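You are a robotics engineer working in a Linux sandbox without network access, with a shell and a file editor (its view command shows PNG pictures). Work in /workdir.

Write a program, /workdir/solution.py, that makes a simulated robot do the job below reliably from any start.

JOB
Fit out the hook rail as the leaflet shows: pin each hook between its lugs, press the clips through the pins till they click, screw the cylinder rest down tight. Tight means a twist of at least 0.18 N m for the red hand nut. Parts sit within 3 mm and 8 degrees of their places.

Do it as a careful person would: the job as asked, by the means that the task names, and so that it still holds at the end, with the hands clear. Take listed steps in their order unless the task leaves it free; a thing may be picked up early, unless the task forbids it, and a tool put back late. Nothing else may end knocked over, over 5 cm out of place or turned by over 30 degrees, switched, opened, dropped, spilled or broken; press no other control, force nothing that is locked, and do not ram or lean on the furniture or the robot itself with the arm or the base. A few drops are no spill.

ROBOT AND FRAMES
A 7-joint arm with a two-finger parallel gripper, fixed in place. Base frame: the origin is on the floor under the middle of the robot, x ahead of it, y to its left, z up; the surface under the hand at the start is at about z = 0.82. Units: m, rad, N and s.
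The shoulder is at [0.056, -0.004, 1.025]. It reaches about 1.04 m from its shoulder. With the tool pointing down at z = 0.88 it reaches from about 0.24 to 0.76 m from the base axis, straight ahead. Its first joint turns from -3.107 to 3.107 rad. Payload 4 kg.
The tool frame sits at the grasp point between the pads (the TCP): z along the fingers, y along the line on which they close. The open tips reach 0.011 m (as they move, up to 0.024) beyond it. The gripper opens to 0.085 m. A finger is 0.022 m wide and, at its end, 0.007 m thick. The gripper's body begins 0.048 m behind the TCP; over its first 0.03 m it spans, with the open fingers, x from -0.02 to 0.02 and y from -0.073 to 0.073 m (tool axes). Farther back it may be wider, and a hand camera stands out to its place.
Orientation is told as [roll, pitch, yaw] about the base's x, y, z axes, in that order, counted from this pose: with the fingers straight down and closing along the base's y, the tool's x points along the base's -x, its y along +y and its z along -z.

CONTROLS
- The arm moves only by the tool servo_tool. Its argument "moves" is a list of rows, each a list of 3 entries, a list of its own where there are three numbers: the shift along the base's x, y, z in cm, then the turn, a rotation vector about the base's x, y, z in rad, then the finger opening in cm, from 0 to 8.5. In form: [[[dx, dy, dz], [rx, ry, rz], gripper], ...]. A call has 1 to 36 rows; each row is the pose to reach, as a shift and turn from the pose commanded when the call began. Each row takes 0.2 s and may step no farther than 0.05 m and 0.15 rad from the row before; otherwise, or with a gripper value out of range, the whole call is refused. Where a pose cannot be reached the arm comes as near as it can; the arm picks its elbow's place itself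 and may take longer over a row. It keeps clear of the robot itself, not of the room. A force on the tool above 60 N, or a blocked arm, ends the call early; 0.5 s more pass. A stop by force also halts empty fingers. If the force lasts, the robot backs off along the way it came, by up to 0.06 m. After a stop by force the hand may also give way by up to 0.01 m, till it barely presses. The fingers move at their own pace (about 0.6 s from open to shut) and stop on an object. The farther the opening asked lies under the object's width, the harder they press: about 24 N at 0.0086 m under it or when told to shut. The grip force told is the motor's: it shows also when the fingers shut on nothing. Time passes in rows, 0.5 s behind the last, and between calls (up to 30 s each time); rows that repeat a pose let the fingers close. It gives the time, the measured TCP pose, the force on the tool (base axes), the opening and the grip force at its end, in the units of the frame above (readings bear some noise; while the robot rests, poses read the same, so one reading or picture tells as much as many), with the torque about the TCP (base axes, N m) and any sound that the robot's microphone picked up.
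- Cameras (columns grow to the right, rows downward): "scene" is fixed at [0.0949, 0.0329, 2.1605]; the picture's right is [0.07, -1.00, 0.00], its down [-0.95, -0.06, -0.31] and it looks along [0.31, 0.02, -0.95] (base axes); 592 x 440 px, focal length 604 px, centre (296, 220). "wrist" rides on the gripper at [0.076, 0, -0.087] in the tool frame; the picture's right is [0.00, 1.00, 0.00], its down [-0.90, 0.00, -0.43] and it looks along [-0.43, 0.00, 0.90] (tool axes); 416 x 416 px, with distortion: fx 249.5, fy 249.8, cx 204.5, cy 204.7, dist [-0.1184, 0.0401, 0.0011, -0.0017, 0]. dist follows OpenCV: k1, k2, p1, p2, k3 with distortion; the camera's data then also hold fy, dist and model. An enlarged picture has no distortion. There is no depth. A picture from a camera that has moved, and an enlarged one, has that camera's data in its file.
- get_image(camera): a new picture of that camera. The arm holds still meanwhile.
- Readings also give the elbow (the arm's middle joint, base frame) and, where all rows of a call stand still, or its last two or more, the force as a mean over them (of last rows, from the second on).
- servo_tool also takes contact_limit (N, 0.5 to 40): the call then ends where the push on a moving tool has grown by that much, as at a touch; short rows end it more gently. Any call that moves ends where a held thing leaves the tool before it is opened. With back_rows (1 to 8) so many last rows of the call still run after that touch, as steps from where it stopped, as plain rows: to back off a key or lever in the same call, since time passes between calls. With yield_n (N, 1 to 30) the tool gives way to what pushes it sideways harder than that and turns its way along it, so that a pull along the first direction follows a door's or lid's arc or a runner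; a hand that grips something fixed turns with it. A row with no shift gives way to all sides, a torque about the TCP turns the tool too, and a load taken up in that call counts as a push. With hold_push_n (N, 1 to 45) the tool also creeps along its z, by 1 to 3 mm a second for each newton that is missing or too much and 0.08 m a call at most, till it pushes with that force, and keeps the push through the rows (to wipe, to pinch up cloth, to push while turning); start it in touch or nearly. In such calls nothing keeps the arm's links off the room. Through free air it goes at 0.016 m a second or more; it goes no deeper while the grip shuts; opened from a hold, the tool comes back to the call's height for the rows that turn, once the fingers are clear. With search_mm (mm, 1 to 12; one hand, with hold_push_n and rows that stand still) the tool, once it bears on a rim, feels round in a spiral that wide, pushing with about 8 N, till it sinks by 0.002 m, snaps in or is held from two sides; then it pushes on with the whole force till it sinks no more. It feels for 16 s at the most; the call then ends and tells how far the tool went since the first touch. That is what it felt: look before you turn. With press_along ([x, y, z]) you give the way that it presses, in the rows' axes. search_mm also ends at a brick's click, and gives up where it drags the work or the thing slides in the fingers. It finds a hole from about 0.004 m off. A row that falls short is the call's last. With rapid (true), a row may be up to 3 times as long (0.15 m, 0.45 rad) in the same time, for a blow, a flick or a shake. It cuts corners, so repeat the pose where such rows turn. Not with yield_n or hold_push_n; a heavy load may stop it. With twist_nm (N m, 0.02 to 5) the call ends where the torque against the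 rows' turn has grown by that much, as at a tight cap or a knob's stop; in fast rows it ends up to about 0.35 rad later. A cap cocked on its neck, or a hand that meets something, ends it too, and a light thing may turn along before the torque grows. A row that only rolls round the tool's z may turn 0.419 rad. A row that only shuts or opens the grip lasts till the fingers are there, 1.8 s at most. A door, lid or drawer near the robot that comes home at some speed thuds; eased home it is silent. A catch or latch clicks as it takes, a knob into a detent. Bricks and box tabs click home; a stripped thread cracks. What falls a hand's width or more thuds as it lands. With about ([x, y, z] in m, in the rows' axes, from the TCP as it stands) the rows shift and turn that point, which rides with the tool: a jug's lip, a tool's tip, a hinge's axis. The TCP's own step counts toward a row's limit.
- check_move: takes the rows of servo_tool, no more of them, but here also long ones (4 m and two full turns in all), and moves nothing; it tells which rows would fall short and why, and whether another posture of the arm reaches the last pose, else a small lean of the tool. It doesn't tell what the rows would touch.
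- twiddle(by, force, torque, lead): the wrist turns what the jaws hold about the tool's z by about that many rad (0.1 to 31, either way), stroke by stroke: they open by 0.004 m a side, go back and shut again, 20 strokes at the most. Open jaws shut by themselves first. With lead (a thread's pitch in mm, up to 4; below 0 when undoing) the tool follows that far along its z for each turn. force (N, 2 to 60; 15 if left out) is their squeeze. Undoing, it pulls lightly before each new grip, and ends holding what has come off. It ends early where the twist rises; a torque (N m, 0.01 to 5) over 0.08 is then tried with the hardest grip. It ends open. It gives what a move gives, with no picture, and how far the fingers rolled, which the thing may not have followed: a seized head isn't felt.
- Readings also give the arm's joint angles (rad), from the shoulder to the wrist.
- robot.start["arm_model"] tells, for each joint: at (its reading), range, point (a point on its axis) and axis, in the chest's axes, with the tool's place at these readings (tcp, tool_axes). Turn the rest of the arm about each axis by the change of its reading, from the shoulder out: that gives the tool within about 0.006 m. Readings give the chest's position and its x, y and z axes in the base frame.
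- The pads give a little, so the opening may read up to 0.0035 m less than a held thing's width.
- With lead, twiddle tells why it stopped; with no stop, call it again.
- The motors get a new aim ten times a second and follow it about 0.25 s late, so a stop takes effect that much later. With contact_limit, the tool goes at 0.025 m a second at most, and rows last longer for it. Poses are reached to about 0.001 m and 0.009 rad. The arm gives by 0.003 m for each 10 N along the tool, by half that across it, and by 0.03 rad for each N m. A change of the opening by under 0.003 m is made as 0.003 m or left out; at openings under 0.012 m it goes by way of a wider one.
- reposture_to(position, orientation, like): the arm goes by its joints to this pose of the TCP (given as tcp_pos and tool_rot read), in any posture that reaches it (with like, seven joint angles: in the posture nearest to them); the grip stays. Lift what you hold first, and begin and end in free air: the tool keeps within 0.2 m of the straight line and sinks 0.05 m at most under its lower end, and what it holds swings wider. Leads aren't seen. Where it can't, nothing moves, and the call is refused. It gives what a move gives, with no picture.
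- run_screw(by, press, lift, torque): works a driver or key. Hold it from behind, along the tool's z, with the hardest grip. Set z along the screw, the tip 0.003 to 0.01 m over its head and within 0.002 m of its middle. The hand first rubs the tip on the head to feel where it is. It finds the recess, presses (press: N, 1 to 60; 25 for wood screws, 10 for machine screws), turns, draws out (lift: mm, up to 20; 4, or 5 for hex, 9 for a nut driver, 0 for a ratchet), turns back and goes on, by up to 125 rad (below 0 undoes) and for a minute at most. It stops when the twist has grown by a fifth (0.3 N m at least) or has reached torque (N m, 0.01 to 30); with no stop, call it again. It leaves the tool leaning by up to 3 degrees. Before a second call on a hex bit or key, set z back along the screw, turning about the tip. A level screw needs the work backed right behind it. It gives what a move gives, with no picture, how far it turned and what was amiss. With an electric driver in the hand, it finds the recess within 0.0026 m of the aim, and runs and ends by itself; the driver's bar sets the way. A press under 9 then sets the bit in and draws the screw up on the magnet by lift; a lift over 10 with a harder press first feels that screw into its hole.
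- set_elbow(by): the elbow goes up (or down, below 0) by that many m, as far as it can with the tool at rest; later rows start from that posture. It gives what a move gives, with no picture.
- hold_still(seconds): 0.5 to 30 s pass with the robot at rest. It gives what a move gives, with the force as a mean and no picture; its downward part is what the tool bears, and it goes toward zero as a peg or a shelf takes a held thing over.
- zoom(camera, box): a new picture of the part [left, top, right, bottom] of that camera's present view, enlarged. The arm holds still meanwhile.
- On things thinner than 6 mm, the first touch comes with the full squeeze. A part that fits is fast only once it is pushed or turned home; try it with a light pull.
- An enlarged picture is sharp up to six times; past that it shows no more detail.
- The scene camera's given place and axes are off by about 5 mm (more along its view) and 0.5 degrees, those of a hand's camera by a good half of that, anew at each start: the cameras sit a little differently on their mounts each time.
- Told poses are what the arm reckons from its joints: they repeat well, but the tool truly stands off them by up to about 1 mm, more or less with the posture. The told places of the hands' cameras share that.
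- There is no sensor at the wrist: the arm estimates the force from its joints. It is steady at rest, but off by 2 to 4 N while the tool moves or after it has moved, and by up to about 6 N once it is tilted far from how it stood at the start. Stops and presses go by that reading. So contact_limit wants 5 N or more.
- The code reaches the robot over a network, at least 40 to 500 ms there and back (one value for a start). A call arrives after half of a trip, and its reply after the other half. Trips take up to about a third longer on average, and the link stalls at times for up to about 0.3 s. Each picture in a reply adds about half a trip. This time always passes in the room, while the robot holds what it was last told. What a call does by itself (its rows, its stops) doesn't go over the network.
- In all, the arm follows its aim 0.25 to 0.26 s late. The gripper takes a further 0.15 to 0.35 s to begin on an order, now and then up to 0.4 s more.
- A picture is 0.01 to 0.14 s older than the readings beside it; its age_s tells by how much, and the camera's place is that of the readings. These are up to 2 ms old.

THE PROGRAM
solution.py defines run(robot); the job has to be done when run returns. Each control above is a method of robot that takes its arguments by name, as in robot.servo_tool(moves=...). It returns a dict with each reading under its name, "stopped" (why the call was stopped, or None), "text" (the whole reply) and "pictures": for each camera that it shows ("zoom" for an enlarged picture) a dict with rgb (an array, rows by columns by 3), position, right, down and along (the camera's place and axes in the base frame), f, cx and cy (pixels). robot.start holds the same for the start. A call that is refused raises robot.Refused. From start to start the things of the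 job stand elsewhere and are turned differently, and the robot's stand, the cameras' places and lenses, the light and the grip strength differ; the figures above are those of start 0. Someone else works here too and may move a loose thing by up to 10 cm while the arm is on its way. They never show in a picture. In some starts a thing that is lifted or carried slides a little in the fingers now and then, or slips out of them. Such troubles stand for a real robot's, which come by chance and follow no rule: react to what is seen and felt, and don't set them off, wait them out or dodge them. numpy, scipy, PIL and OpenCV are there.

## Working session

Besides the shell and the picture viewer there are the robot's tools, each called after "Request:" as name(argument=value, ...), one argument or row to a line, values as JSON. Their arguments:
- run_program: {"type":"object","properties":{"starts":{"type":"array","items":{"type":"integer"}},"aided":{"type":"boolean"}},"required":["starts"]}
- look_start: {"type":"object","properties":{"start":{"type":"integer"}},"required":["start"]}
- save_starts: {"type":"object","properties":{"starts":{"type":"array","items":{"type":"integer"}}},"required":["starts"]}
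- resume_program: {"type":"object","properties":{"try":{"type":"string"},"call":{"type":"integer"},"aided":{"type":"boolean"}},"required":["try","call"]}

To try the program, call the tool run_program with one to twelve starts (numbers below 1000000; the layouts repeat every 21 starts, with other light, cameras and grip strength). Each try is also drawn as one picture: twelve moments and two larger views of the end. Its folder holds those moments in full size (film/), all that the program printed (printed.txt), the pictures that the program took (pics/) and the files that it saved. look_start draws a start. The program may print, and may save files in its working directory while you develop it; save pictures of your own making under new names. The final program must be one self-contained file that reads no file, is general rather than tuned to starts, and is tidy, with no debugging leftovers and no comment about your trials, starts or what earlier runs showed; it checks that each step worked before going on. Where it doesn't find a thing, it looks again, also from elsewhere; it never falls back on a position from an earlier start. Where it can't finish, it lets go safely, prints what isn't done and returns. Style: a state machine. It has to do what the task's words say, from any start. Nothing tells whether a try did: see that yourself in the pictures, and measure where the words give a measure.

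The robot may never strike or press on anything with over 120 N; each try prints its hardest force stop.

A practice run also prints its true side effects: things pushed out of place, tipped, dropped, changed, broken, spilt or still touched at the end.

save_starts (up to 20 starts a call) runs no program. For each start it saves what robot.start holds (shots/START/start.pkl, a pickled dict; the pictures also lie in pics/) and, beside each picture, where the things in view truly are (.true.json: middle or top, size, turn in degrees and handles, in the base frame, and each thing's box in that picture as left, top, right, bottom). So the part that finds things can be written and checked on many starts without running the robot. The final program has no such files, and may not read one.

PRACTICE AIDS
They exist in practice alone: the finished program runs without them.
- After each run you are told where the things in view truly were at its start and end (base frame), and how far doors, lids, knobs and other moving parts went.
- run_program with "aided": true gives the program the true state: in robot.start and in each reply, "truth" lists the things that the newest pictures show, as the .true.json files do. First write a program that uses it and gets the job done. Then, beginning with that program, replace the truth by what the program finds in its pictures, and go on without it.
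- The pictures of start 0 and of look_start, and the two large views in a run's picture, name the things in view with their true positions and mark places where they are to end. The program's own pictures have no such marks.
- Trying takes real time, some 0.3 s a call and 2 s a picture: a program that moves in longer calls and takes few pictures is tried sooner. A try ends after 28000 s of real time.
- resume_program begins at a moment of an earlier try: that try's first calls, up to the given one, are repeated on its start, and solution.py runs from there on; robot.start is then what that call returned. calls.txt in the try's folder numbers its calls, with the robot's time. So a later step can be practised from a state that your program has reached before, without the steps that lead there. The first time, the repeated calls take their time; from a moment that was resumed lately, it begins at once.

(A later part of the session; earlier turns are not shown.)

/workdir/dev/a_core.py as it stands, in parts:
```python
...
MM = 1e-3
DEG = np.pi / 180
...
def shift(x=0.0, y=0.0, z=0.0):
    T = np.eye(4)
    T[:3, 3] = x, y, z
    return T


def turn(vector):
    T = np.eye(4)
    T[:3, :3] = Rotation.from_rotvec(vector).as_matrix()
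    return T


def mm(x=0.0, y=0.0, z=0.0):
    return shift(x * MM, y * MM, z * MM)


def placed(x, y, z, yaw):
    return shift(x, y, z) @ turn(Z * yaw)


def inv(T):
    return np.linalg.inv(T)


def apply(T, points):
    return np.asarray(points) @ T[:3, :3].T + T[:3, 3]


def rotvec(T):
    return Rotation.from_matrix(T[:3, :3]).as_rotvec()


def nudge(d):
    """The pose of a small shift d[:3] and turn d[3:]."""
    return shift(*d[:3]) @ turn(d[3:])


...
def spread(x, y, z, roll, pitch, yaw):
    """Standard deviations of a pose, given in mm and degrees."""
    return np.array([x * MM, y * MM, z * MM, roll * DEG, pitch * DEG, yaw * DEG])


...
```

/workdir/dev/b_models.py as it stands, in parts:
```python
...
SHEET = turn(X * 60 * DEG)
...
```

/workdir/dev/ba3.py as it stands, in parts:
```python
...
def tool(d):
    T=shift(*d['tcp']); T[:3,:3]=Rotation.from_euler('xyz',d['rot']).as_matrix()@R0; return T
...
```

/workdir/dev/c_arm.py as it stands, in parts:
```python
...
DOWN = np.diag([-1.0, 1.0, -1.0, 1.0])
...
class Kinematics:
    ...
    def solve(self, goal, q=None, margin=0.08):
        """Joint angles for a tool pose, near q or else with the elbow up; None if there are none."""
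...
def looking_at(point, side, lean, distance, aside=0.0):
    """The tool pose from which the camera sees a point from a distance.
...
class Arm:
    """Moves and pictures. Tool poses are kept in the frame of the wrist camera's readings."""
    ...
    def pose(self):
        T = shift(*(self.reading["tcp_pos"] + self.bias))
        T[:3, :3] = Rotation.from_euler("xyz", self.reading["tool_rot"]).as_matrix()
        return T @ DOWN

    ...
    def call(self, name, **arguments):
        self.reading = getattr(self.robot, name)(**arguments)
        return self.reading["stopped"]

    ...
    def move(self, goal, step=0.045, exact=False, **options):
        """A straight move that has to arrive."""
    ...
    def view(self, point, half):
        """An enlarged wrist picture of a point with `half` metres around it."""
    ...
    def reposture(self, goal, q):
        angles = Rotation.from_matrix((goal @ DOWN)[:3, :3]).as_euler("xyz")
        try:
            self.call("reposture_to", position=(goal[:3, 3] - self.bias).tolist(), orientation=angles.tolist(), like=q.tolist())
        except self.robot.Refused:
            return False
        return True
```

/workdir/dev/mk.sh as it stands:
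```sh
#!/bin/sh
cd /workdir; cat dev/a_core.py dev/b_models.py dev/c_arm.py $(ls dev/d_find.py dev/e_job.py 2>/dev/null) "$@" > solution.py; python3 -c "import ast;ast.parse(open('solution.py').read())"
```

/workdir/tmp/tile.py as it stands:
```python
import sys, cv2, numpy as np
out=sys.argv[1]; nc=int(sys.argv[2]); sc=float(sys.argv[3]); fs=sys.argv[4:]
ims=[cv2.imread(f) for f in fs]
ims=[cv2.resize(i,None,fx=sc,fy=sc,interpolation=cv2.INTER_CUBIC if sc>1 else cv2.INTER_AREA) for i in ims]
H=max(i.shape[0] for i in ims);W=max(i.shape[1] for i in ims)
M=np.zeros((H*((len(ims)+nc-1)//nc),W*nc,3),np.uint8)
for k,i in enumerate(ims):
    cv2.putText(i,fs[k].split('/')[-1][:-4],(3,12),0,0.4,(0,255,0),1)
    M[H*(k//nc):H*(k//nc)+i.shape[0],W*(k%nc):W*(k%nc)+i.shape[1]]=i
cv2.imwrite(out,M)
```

Request:
run_program(
  starts=[0],
  aided=true,
)

```text
start 0: the program ran to its end; ended at 121 s after 95 calls; force stops 0; side effects: none; picture: runs/010_start0/film.png
truly, at the start (base frame, m): cylinder hook middle [0.533, 0.349, 0.873], turned -122.0 degrees; clevis pin middle [0.609, -0.145, 0.845], turned 5.0 degrees; hose hook middle [0.569, 0.404, 0.865], turned -122.0 degrees; clevis pin middle [0.614, -0.2, 0.845], turned 5.0 degrees; cylinder rest middle [0.454, 0.074, 0.828], turned 58.0 degrees; hitch clip middle [0.605, -0.256, 0.852], turned -85.0 degrees; hitch clip middle [0.661, -0.251, 0.852], turned -85.0 degrees; red hand nut middle [0.466, -0.159, 0.83], turned -23.0 degrees; pin block middle [0.618, -0.199, 0.832], turned -85.0 degrees; leaflet middle [0.816, -0.02, 0.953], turned -84.0 degrees
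truly, at the end (base frame, m): cylinder hook middle [0.533, 0.349, 0.873], turned -122.0 degrees; clevis pin middle [0.609, -0.145, 0.845], turned 5.0 degrees; hose hook middle [0.569, 0.404, 0.865], turned -122.0 degrees; clevis pin middle [0.614, -0.2, 0.845], turned 5.0 degrees; cylinder rest middle [0.454, 0.074, 0.828], turned 58.0 degrees; hook block middle [0.558, 0.372, 0.829], turned -122.0 degrees; leaflet middle [0.816, -0.02, 0.953], turned -84.0 degrees; pin block middle [0.618, -0.199, 0.832], turned -85.0 degrees
21, 0.063, 0.016], 'yaw': 58.0, 'tilt': 0, 'foot_top_z': [0.82, 0.836]}, {'name': 'hitch clip', 'centre': [0.605, -0.256, 0.852], 'size': [0.002, 0.021, 0.048], 'yaw': -85.0, 'tilt': 2, 'foot_top_z': [0.827, 0.876]}, {'name': 'hitch clip', 'centre': [0.661, -0.251, 0.852], 'size': [0.002, 0.021, 0.048], 'yaw': -85.0, 'tilt': 2, 'foot_top_z': [0.827, 0.876]}, {'name': 'red hand nut', 'centre': [0.466, -0.159, 0.83], 'size': [0.03, 0.026, 0.02], 'yaw': -23.0, 'tilt': 0, 'foot_top_z': [0.82, 0.84]}, {'name': 'leaflet', 'centre': [0.816, -0.02, 0.953], 'size': [0.42, 0.193, 0.265], 'yaw': -84.0, 'tilt': 0, 'foot_top_z': [0.82, 1.085]}]}
85 85.5 [(7.1, -0.2), (6.3, -0.3), (6.3, -0.3), (5.0, -1.0), (4.2, -1.3), (4.4, -1.3), (3.7, -0.3), (3.4, 1.5), (3.3, 3.7), (3.3, 3.5), (3.3, 5.4), (3.5, 7.4), (3.5, 7.4), (3.5, 9.4)] [ 0.55  0.62 -0.16  1.77  0.13  0.76 -0.43] [ 0.65  0.6  -0.01  1.77  0.    0.77 -0.31]
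22 21.6 [(7.4, 0.8), (6.0, 0.4), (5.3, -0.2), (5.4, -0.2), (4.3, 0.0), (4.0, 1.6), (4.0, 2.7), (4.0, 4.8), (4.0, 4.9), (4.0, 6.8), (4.0, 8.8), (4.0, 8.8), (3.9, 10.7)] [ 0.55  0.6  -0.16  1.76  0.13  0.79 -0.42] [ 0.65  0.58 -0.01  1.76  0.    0.8  -0.31]
3 3.2 [(7.5, 0.0), (6.5, -0.4), (6.6, -0.3), (5.4, -0.4), (5.5, -0.4), (4.3, -0.2), (3.4, 0.5), (3.1, 1.6), (3.1, 1.8), (3.1, 4.7), (3.1, 4.7), (3.1, 6.6), (3.0, 8.7), (3.0, 8.7), (3.0, 10.6)] [ 0.56  0.6  -0.15  1.76  0.13  0.8  -0.44] [ 0.65  0.58 -0.01  1.76  0.    0.8  -0.31]
260 None [ 0.14  0.16 -0.15  0.06 -0.11  0.4 ] [-0.1   0.45 -0.47  1.59  0.22  1.15  1.21]
320 None [ 0.33 -0.12  0.24  0.29  0.23 -0.19] [-0.26  0.5  -0.73  1.59  0.35  1.18  2.12]
350 None [ 0.04  0.15 -0.06 -0.23 -0.   -0.11] [-0.32  0.55 -0.86  1.58  0.44  1.22  2.57]
358 None [ 0.21 -0.32  0.05 -0.23  0.11  0.09] [-0.34  0.56 -0.9   1.58  0.46  1.23  2.69]
365 None [ 0.22  0.44 -0.25  0.17 -0.29 -0.1 ] [-0.36  0.58 -0.93  1.57  0.48  1.24  2.8 ]
375 None [ 0.06  0.42  0.25  0.11  0.17 -0.01] [-0.38  0.59 -0.98  1.58  0.51  1.24  2.94]
385 None [-0.2  -0.48  0.75  0.    0.23  0.02] [-0.45  0.67 -1.15  1.58  0.63  1.31  3.01]
t: 120.8
tcp_pos: [0.4986, 0.1011, 0.9706]
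tool_rot: [0.0, -0.004, 0.66]
force: [0.8, -1.1, -0.3]
torque: [-0.01, 0.24, 0.03]
opening: 0.0036
finger_force: 0.1
joint angles: [-0.45, 0.672, -1.154, 1.58, 0.63, 1.306, 3.009]
elbow: [0.288, -0.1201, 1.3581]
joints allow a turn about the tool's z of: [6.283, -0.524]
chest position: [-0.0, 0.0, 1.025]
chest axes: [[1.0, 0.0, 0.0], [0.0, 1.0, 0.0], [0.0, 0.0, 1.0]]
```

```bash
cd /workdir && head -c 1200 runs/010_start0/printed.txt; ls runs/010_start0/pics | head; python3 tmp/tile.py tmp/a.png 4 1.0 $(ls runs/010_start0/pics/*zoom*.png | head -4); python3 -c "
import cv2;im=cv2.imread('tmp/a.png');ims=[cv2.resize(im[:,i*416:(i+1)*416],None,fx=1.7,fy=1.7,interpolation=cv2.INTER_CUBIC) for i in range(4)]
import numpy as np;cv2.imwrite('tmp/a.png',np.vstack([np.hstack(ims[:2]),np.hstack(ims[2:])]))"
```

```text
[ 0.23  0.11 -0.01  1.35  0.04  1.5  -0.23] [ 0.23  0.11 -0.    1.35  0.04  1.5  -0.23]
{'stopped': None, 'text': 'would fall short: row 4 (row 4: joint 6, 7 at its end (1 is at the shoulder); short by 0.451 m and 0.0 rad; no clear posture reaches the last pose from here)', 'would fall short': 'row 4 (row 4: joint 6, 7 at its end (1 is at the shoulder); short by 0.451 m and 0.0 rad; no clear posture reaches the last pose from here)', 'truth': [{'name': 'cylinder hook', 'centre': [0.533, 0.349, 0.873], 'size': [0.012, 0.044, 0.091], 'yaw': -122.0, 'tilt': 0, 'foot_top_z': [0.828, 0.919]}, {'name': 'clevis pin', 'centre': [0.609, -0.145, 0.845], 'size': [0.053, 0.022, 0.017], 'yaw': 5.0, 'tilt': 2, 'foot_top_z': [0.836, 0.854]}, {'name': 'hose hook', 'centre': [0.569, 0.404, 0.865], 'size': [0.012, 0.041, 0.075], 'yaw': -122.0, 'tilt': 0, 'foot_top_z': [0.828, 0.903]}, {'name': 'clevis pin', 'centre': [0.614, -0.2, 0.845], 'size': [0.053, 0.022, 0.017], 'yaw': 5.0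, 'tilt': 2, 'foot_top_z': [0.836, 0.854]}, {'name': 'cylinder rest', 'centre': [0.454, 0.074, 0.828], 'size': [0.121, 0.063, 0.016], 'yaw': 58.0, 'tilt': 0, 'foot_top_z': [0.82, 0.836]}, {'name': 'hitch clip', 'centre': [0.000_scene.json
000_scene.png
000_wrist.json
000_wrist.png
005_zoom.json
005_zoom.png
006_zoom.json
006_zoom.png
007_zoom.json
007_zoom.png
```

View /workdir/tmp/a.png

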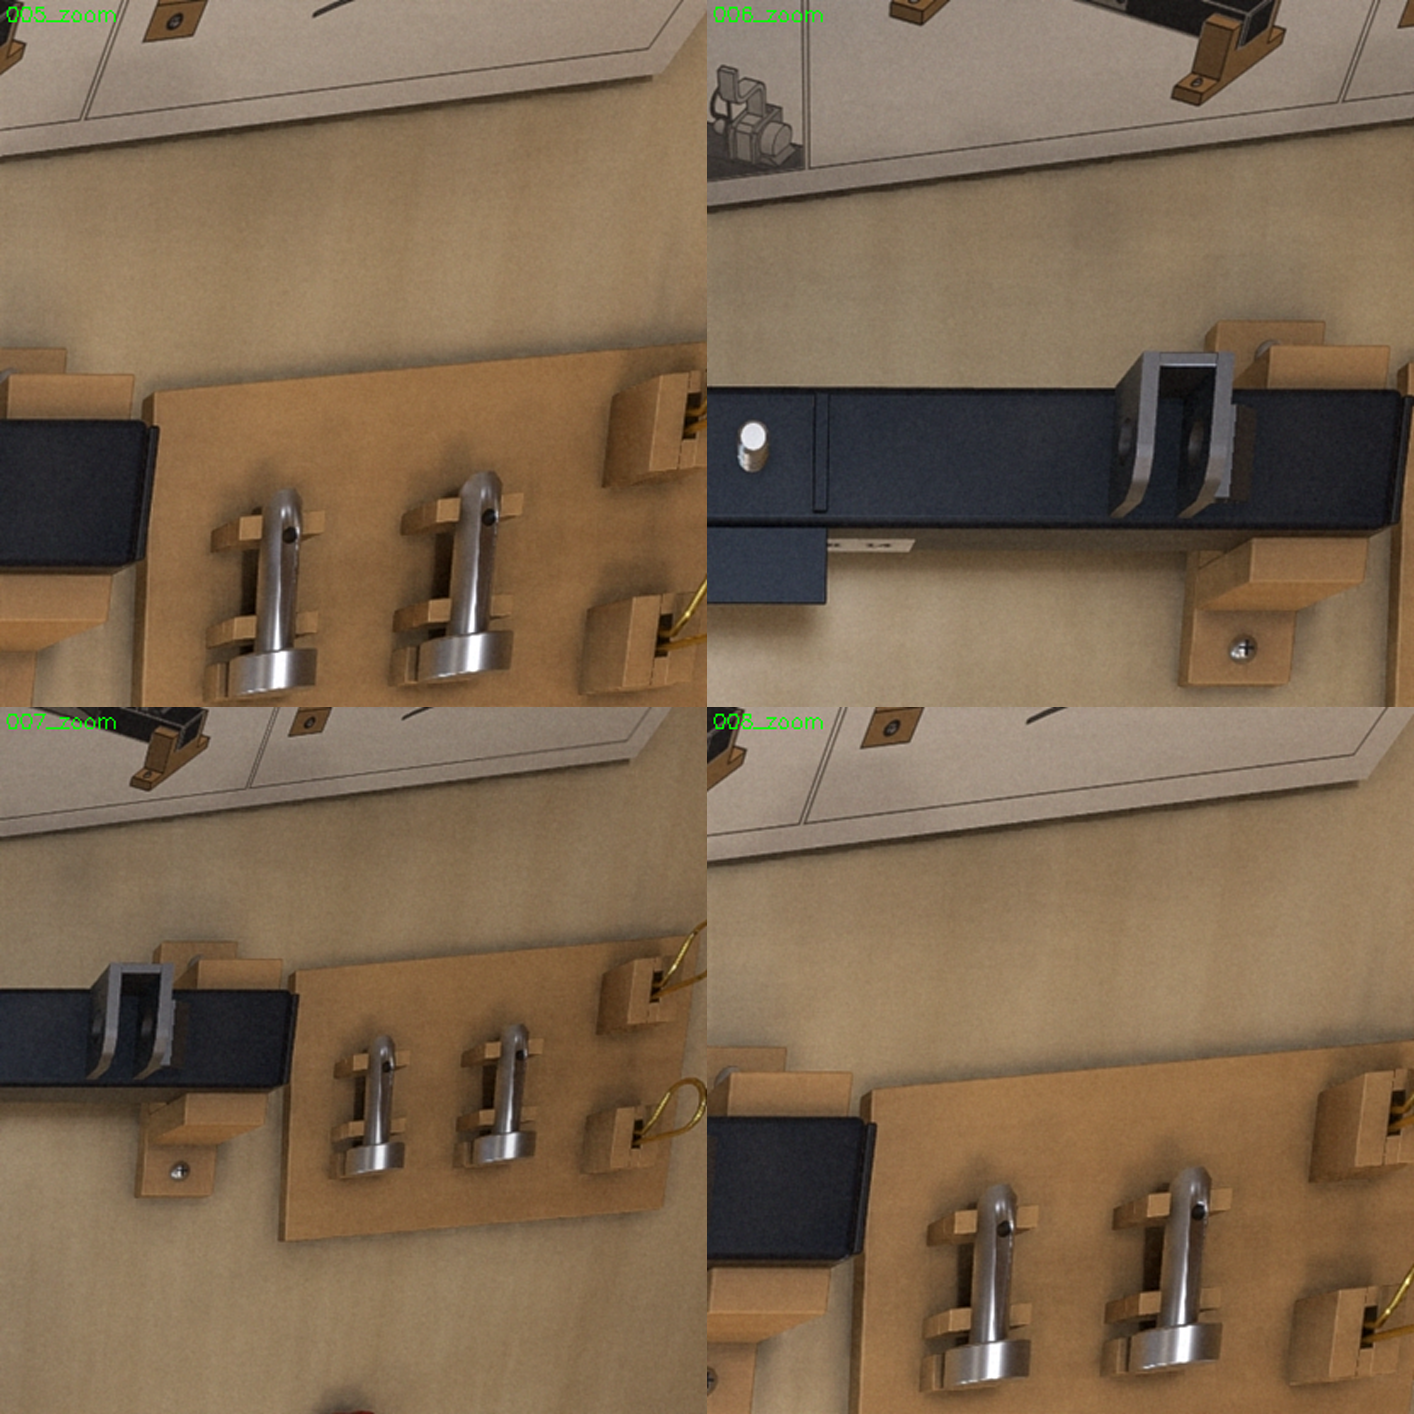

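```bash
cd /workdir && cat > dev/x2.py <<'E'

def run(robot):
    np.set_printoptions(precision=2,suppress=True,linewidth=170); U=spread(1,1,1,1,1,1)
    a=Arm(robot); K=a.kinematics
    a.mount=nudge(np.array([-1.6,-.9,-3.2,.19,.1,.25])*U)
    R=placed(.6258,.0844,.8199,-90.03*DEG); L=R@mm(116.2,94.4,5)@turn(Z*6.33*DEG)@SHEET
    T=looking_at(apply(L,np.array([0.05,.1,0])),0,40*DEG,0.36,5*DEG)
    a.move(shift(z=1.2-a.pose[2,3])@a.pose); a.reposture(T,K.solve(T))
    for p,h in (((115,40),.075),((-25,40),.08),((150,200),.06),((50,120),.06)):
        a.view(apply(L,np.array([*p,0])*MM),h)
    raw=lambda r: np.r_[np.array(r['tcp_pos'])*1000,np.degrees(r['tool_rot'])]
    a.move(placed(.5,.1,1.05,200*DEG)@DOWN)
    for G in (placed(.62,.18,.97,90*DEG)@turn(Y*-.2)@DOWN,placed(.6,-.1,.97,-90*DEG)@DOWN):
        a.move(G); p0=raw(a.reading); v=a.view(apply(G,Z*.1),.1); print('bias',a.bias*1000,rotvec(v.tool@inv(a.pose))/DEG)
        a.call('hold_still',seconds=1); print('settle',raw(a.reading)-p0); v=a.view(apply(G,Z*.1),.1); print('bias',a.bias*1000,rotvec(v.tool@inv(a.pose))/DEG)
        p0=raw(a.reading); c=np.zeros(3)
        for rows in ([[.3,0,0]],[[.3,0,0]],[[.3,0,0]],[[.3,0,0]],[[0,.4,0]],[[0,.4,0]],[[0,.4,0]],[[0,0,3],[0,0,0]],[[0,0,3],[0,0,0]],[[0,0,3],[.3,0,0]],[[0,0,3],[0,-.3,0]],[[0,0,-2],[0,0,-4],[0,0,-6]],[[0,0,-2],[0,0,-4],[0,0,-6]],[[0,0,12]],[[0,0,-6],[0,0,-12]],[[0,0,12],[0,0,0]],[[0,0,12],[.3,.3,0]],[[4,0,0]],[[-4,0,0]],[[0,4,0]],[[0,-4,0]]):
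            a.call('servo_tool',moves=[[(np.array(r)/10).tolist(),[0,0,0],8.5] for r in rows]); c+=rows[-1]
            print(rows,c,raw(a.reading)-p0-np.r_[c,0,0,0])
E
dev/mk.sh dev/x2.py
```

```text
(no output)
```

Request:
run_program(
  starts=[0],
  aided=true,
)

```text
start 0: the program crashed; ended at 1 s after 1 calls; force stops 0; side effects: none; picture: runs/011_start0/film.png
truly, at the start (base frame, m): cylinder hook middle [0.533, 0.349, 0.873], turned -122.0 degrees; clevis pin middle [0.609, -0.145, 0.845], turned 5.0 degrees; hose hook middle [0.569, 0.404, 0.865], turned -122.0 degrees; clevis pin middle [0.614, -0.2, 0.845], turned 5.0 degrees; cylinder rest middle [0.454, 0.074, 0.828], turned 58.0 degrees; hitch clip middle [0.605, -0.256, 0.852], turned -85.0 degrees; hitch clip middle [0.661, -0.251, 0.852], turned -85.0 degrees; red hand nut middle [0.466, -0.159, 0.83], turned -23.0 degrees; pin block middle [0.618, -0.199, 0.832], turned -85.0 degrees; leaflet middle [0.816, -0.02, 0.953], turned -84.0 degrees
truly, at the end (base frame, m): cylinder hook middle [0.533, 0.349, 0.873], turned -122.0 degrees; clevis pin middle [0.609, -0.145, 0.845], turned 5.0 degrees; hose hook middle [0.569, 0.404, 0.865], turned -122.0 degrees; clevis pin middle [0.614, -0.2, 0.845], turned 5.0 degrees; cylinder rest middle [0.454, 0.074, 0.828], turned 58.0 degrees; hitch clip middle [0.605, -0.256, 0.852], turned -85.0 degrees; hitch clip middle [0.661, -0.251, 0.852], turned -85.0 degrees; red hand nut middle [0.466, -0.159, 0.83], turned -23.0 degrees
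Traceback (most recent call last):
  File "solution.py", line 790, in run
    a.move(shift(z=1.2-a.pose[2,3])@a.pose); a.reposture(T,K.solve(T))
                                             ~~~~~~~~~~~^^^^^^^^^^^^^^
  File "solution.py", line 647, in reposture
    self.call("reposture_to", position=(goal[:3, 3] - self.bias).tolist(), orientation=angles.tolist(), like=q.tolist())
                                                                                                             ^^^^^^^^
AttributeError: 'NoneType' object has no attribute 'tolist'
```

```bash
cd /workdir && head -28 runs/011_start0/printed.txt;  python3 tmp/tile.py tmp/a.png 2 1.5 $(ls runs/011_start0/pics/*zoom*.png | head -4)
```

```text
Traceback (most recent call last):
  File "solution.py", line 790, in run
    a.move(shift(z=1.2-a.pose[2,3])@a.pose); a.reposture(T,K.solve(T))
                                             ~~~~~~~~~~~^^^^^^^^^^^^^^
  File "solution.py", line 647, in reposture
    self.call("reposture_to", position=(goal[:3, 3] - self.bias).tolist(), orientation=angles.tolist(), like=q.tolist())
                                                                                                             ^^^^^^^^
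AttributeError: 'NoneType' object has no attribute 'tolist'ls: cannot access 'runs/011_start0/pics/*zoom*.png': No such file or directory
Traceback (most recent call last):
  File "/workdir/tmp/tile.py", line 5, in <module>
    H=max(i.shape[0] for i in ims);W=max(i.shape[1] for i in ims)
ValueError: max() iterable argument is empty
```

View /workdir/tmp/a.png

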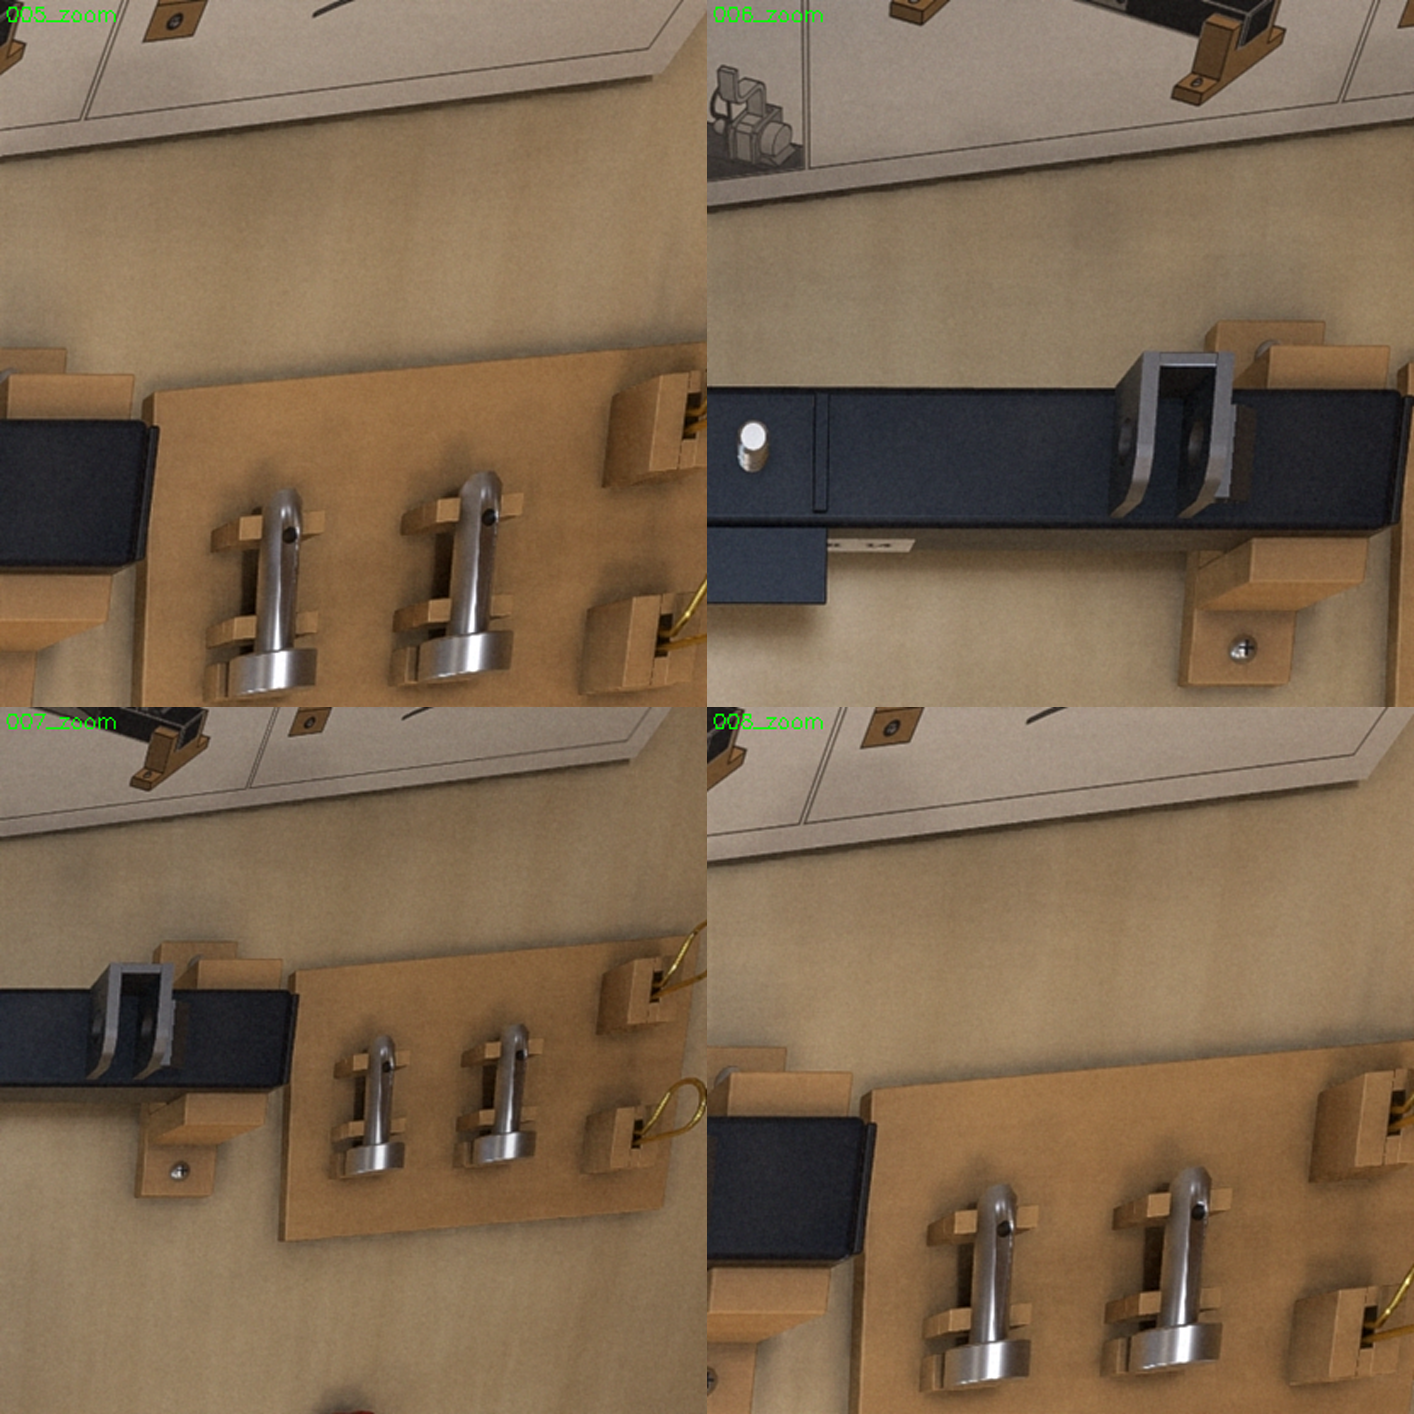

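```bash
cd /workdir && sed -i 's/,0,40\*DEG,0.36,5\*DEG)/,0,-30*DEG,0.36,5*DEG)/' dev/x2.py && dev/mk.sh dev/x2.py
```

```text
(no output)
```

Request:
run_program(
  starts=[0],
  aided=true,
)

```text
start 0: the program crashed; ended at 51 s after 34 calls; force stops 0; side effects: none; picture: runs/012_start0/film.png
truly, at the start (base frame, m): cylinder hook middle [0.533, 0.349, 0.873], turned -122.0 degrees; clevis pin middle [0.609, -0.145, 0.845], turned 5.0 degrees; hose hook middle [0.569, 0.404, 0.865], turned -122.0 degrees; clevis pin middle [0.614, -0.2, 0.845], turned 5.0 degrees; cylinder rest middle [0.454, 0.074, 0.828], turned 58.0 degrees; hitch clip middle [0.605, -0.256, 0.852], turned -85.0 degrees; hitch clip middle [0.661, -0.251, 0.852], turned -85.0 degrees; red hand nut middle [0.466, -0.159, 0.83], turned -23.0 degrees; pin block middle [0.618, -0.199, 0.832], turned -85.0 degrees; leaflet middle [0.816, -0.02, 0.953], turned -84.0 degrees
truly, at the end (base frame, m): cylinder hook middle [0.533, 0.349, 0.873], turned -122.0 degrees; clevis pin middle [0.609, -0.145, 0.845], turned 5.0 degrees; hose hook middle [0.569, 0.404, 0.865], turned -122.0 degrees; clevis pin middle [0.614, -0.2, 0.845], turned 5.0 degrees; cylinder rest middle [0.454, 0.074, 0.828], turned 58.0 degrees; hitch clip middle [0.661, -0.251, 0.852], turned -85.0 degrees; red hand nut middle [0.466, -0.159, 0.83], turned -23.0 degrees; leaflet middle [0.816, -0.02, 0.953], turned -84.0 degrees; pin block middle [0.618, -0.199, 0.832], turned -85.0 degrees; hook block middle [0.558, 0.372, 0.829], turned -122.0 degrees
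  0. ]
[[0.3, 0, 0]] [0.6 0.  0. ] [0.7 0.  0.1 0.  0.  0. ]
[[0.3, 0, 0]] [0.9 0.  0. ] [0.3 0.1 0.1 0.  0.  0. ]
[[0.3, 0, 0]] [1.2 0.  0. ] [0.  0.1 0.1 0.  0.  0. ]
[[0, 0.4, 0]] [1.2 0.4 0. ] [ 0.  -0.3  0.1  0.   0.   0. ]
[[0, 0.4, 0]] [1.2 0.8 0. ] [ 0.  -0.7  0.1  0.   0.   0. ]
[[0, 0.4, 0]] [1.2 1.2 0. ] [-0.2 -0.   0.1  0.   0.   0. ]
[[0, 0, 3], [0, 0, 0]] [1.2 1.2 0. ] [-0.2 -0.2  0.   0.   0.   0. ]
[[0, 0, 3], [0, 0, 0]] [1.2 1.2 0. ] [-0.2 -0.1  0.5  0.   0.   0. ]
[[0, 0, 3], [0.3, 0, 0]] [1.5 1.2 0. ] [ 0.3 -0.1  0.2  0.   0.   0. ]
[[0, 0, 3], [0, -0.3, 0]] [1.5 0.9 0. ] [ 0.5   0.    0.4   0.   -0.11  0.  ]
[[0, 0, -2], [0, 0, -4], [0, 0, -6]] [ 1.5  0.9 -6. ] [0.3 0.2 0.  0.  0.  0. ]
[[0, 0, -2], [0, 0, -4], [0, 0, -6]] [  1.5   0.9 -12. ] [ 0.4   0.    0.2   0.   -0.11  0.  ]
[[0, 0, 12]] [1.5 0.9 0. ] [ 0.4  0.1 -0.2  0.   0.   0. ]
[[0, 0, -6], [0, 0, -12]] [  1.5   0.9 -12. ] [ 0.4  -0.2  -0.6   0.   -0.11  0.  ]
[[0, 0, 12], [0, 0, 0]] [  1.5   0.9 -12. ] [-0.3  -0.1   0.8   0.17 -0.11 -0.11]
[[0, 0, 12], [0.3, 0.3, 0]] [  1.8   1.2 -12. ] [ 0.5  -0.4   0.7   0.17 -0.11 -0.11]
[[4, 0, 0]] [  5.8   1.2 -12. ] [ 0.6  -0.1  -0.2   0.29  0.   -0.11]
[[-4, 0, 0]] [  1.8   1.2 -12. ] [ 0.6  -0.    0.2   0.17 -0.11 -0.11]
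[[0, 4, 0]] [  1.8   5.2 -12. ] [ 0.5  -0.4   0.3   0.17  0.   -0.11]
[[0, -4, 0]] [  1.8   1.2 -12. ] [ 0.5  -0.3   0.    0.29 -0.11 -0.11]
Traceback (most recent call last):
  File "solution.py", line 796, in run
    a.move(G); p0=raw(a.reading); v=a.view(apply(G,Z*.1),.1); print('bias',a.bias*1000,rotvec(v.tool@inv(a.pose))/DEG)
    ~~~~~~^^^
  File "solution.py", line 610, in move
    stopped = self.follow(between(self.pose, goal, step), **options)
  File "solution.py", line 603, in follow
    stopped = self.call("servo_tool", moves=self.rows(between(self.pose, batch[0])[:-1][:2] + batch), **options)
  File "solution.py", line 589, in call
    self.reading = getattr(self.robot, name)(**arguments)
                   ~~~~~~~~~~~~~~~~~~~~~~~~~^^^^^^^^^^^^^
Refused: row 3 steps farther than a row can; nothing moved
```

```bash
cd /workdir && head -28 runs/012_start0/printed.txt;  python3 tmp/tile.py tmp/a.png 4 1.0 $(ls runs/012_start0/pics/*zoom*.png | head -4)
```

```text
bias [ 0.67 -0.86  0.19] [-0.05 -0.11  0.16]
settle [-0.2  -0.2   0.4  -0.11  0.    0.23]
bias [ 0.95 -0.75 -0.1 ] [-0.04 -0.02 -0.01]
[[0.3, 0, 0]] [0.3 0.  0. ] [-0.3  0.   0.   0.   0.   0. ]
[[0.3, 0, 0]] [0.6 0.  0. ] [0.7 0.  0.1 0.  0.  0. ]
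[[0.3, 0, 0]] [0.9 0.  0. ] [0.3 0.1 0.1 0.  0.  0. ]
[[0.3, 0, 0]] [1.2 0.  0. ] [0.  0.1 0.1 0.  0.  0. ]
[[0, 0.4, 0]] [1.2 0.4 0. ] [ 0.  -0.3  0.1  0.   0.   0. ]
[[0, 0.4, 0]] [1.2 0.8 0. ] [ 0.  -0.7  0.1  0.   0.   0. ]
[[0, 0.4, 0]] [1.2 1.2 0. ] [-0.2 -0.   0.1  0.   0.   0. ]
[[0, 0, 3], [0, 0, 0]] [1.2 1.2 0. ] [-0.2 -0.2  0.   0.   0.   0. ]
[[0, 0, 3], [0, 0, 0]] [1.2 1.2 0. ] [-0.2 -0.1  0.5  0.   0.   0. ]
[[0, 0, 3], [0.3, 0, 0]] [1.5 1.2 0. ] [ 0.3 -0.1  0.2  0.   0.   0. ]
[[0, 0, 3], [0, -0.3, 0]] [1.5 0.9 0. ] [ 0.5   0.    0.4   0.   -0.11  0.  ]
[[0, 0, -2], [0, 0, -4], [0, 0, -6]] [ 1.5  0.9 -6. ] [0.3 0.2 0.  0.  0.  0. ]
[[0, 0, -2], [0, 0, -4], [0, 0, -6]] [  1.5   0.9 -12. ] [ 0.4   0.    0.2   0.   -0.11  0.  ]
[[0, 0, 12]] [1.5 0.9 0. ] [ 0.4  0.1 -0.2  0.   0.   0. ]
[[0, 0, -6], [0, 0, -12]] [  1.5   0.9 -12. ] [ 0.4  -0.2  -0.6   0.   -0.11  0.  ]
[[0, 0, 12], [0, 0, 0]] [  1.5   0.9 -12. ] [-0.3  -0.1   0.8   0.17 -0.11 -0.11]
[[0, 0, 12], [0.3, 0.3, 0]] [  1.8   1.2 -12. ] [ 0.5  -0.4   0.7   0.17 -0.11 -0.11]
[[4, 0, 0]] [  5.8   1.2 -12. ] [ 0.6  -0.1  -0.2   0.29  0.   -0.11]
[[-4, 0, 0]] [  1.8   1.2 -12. ] [ 0.6  -0.    0.2   0.17 -0.11 -0.11]
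[[0, 4, 0]] [  1.8   5.2 -12. ] [ 0.5  -0.4   0.3   0.17  0.   -0.11]
[[0, -4, 0]] [  1.8   1.2 -12. ] [ 0.5  -0.3   0.    0.29 -0.11 -0.11]
Traceback (most recent call last):
```

View /workdir/tmp/a.png

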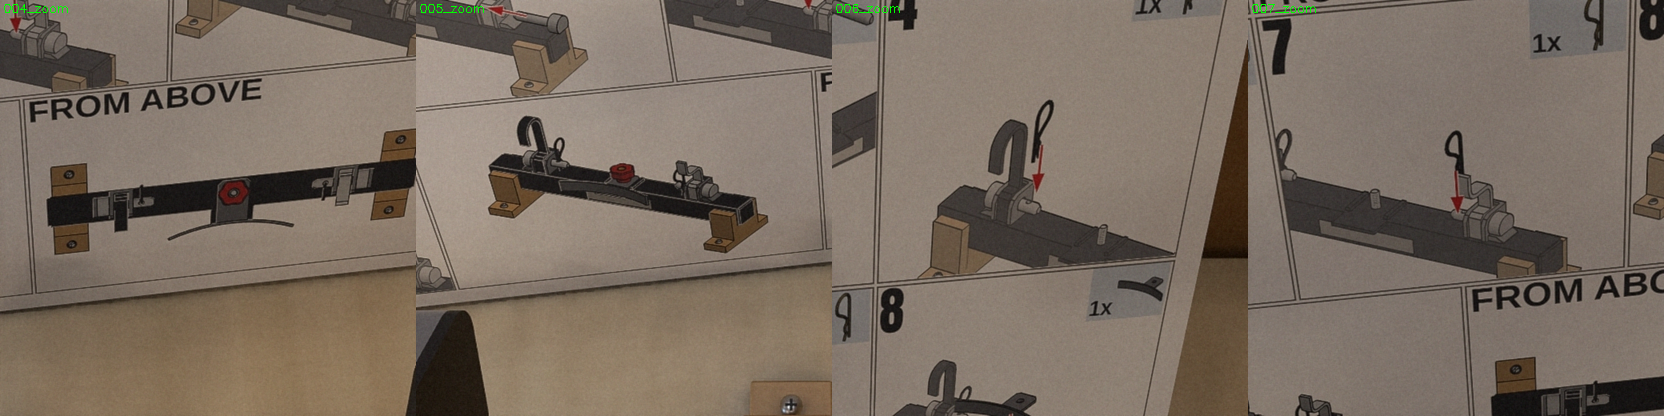

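```bash
cd /workdir && python3 -c "
import cv2,numpy as np
im=cv2.imread('tmp/a.png'); im=(255*(im/255.)**0.7).astype(np.uint8)
a=cv2.resize(im[140:250,70:390],None,fx=4,fy=4,interpolation=cv2.INTER_CUBIC)
b=cv2.resize(im[95:245,960:1120],None,fx=4,fy=4,interpolation=cv2.INTER_CUBIC); c=cv2.resize(im[110:260,1390:1550],None,fx=4,fy=4,interpolation=cv2.INTER_CUBIC)
cv2.imwrite('tmp/b.png',cv2.resize(np.vstack([a,np.hstack([b,c])]),None,fx=.8,fy=.8,interpolation=cv2.INTER_AREA))"
```

```text
(no output)
```

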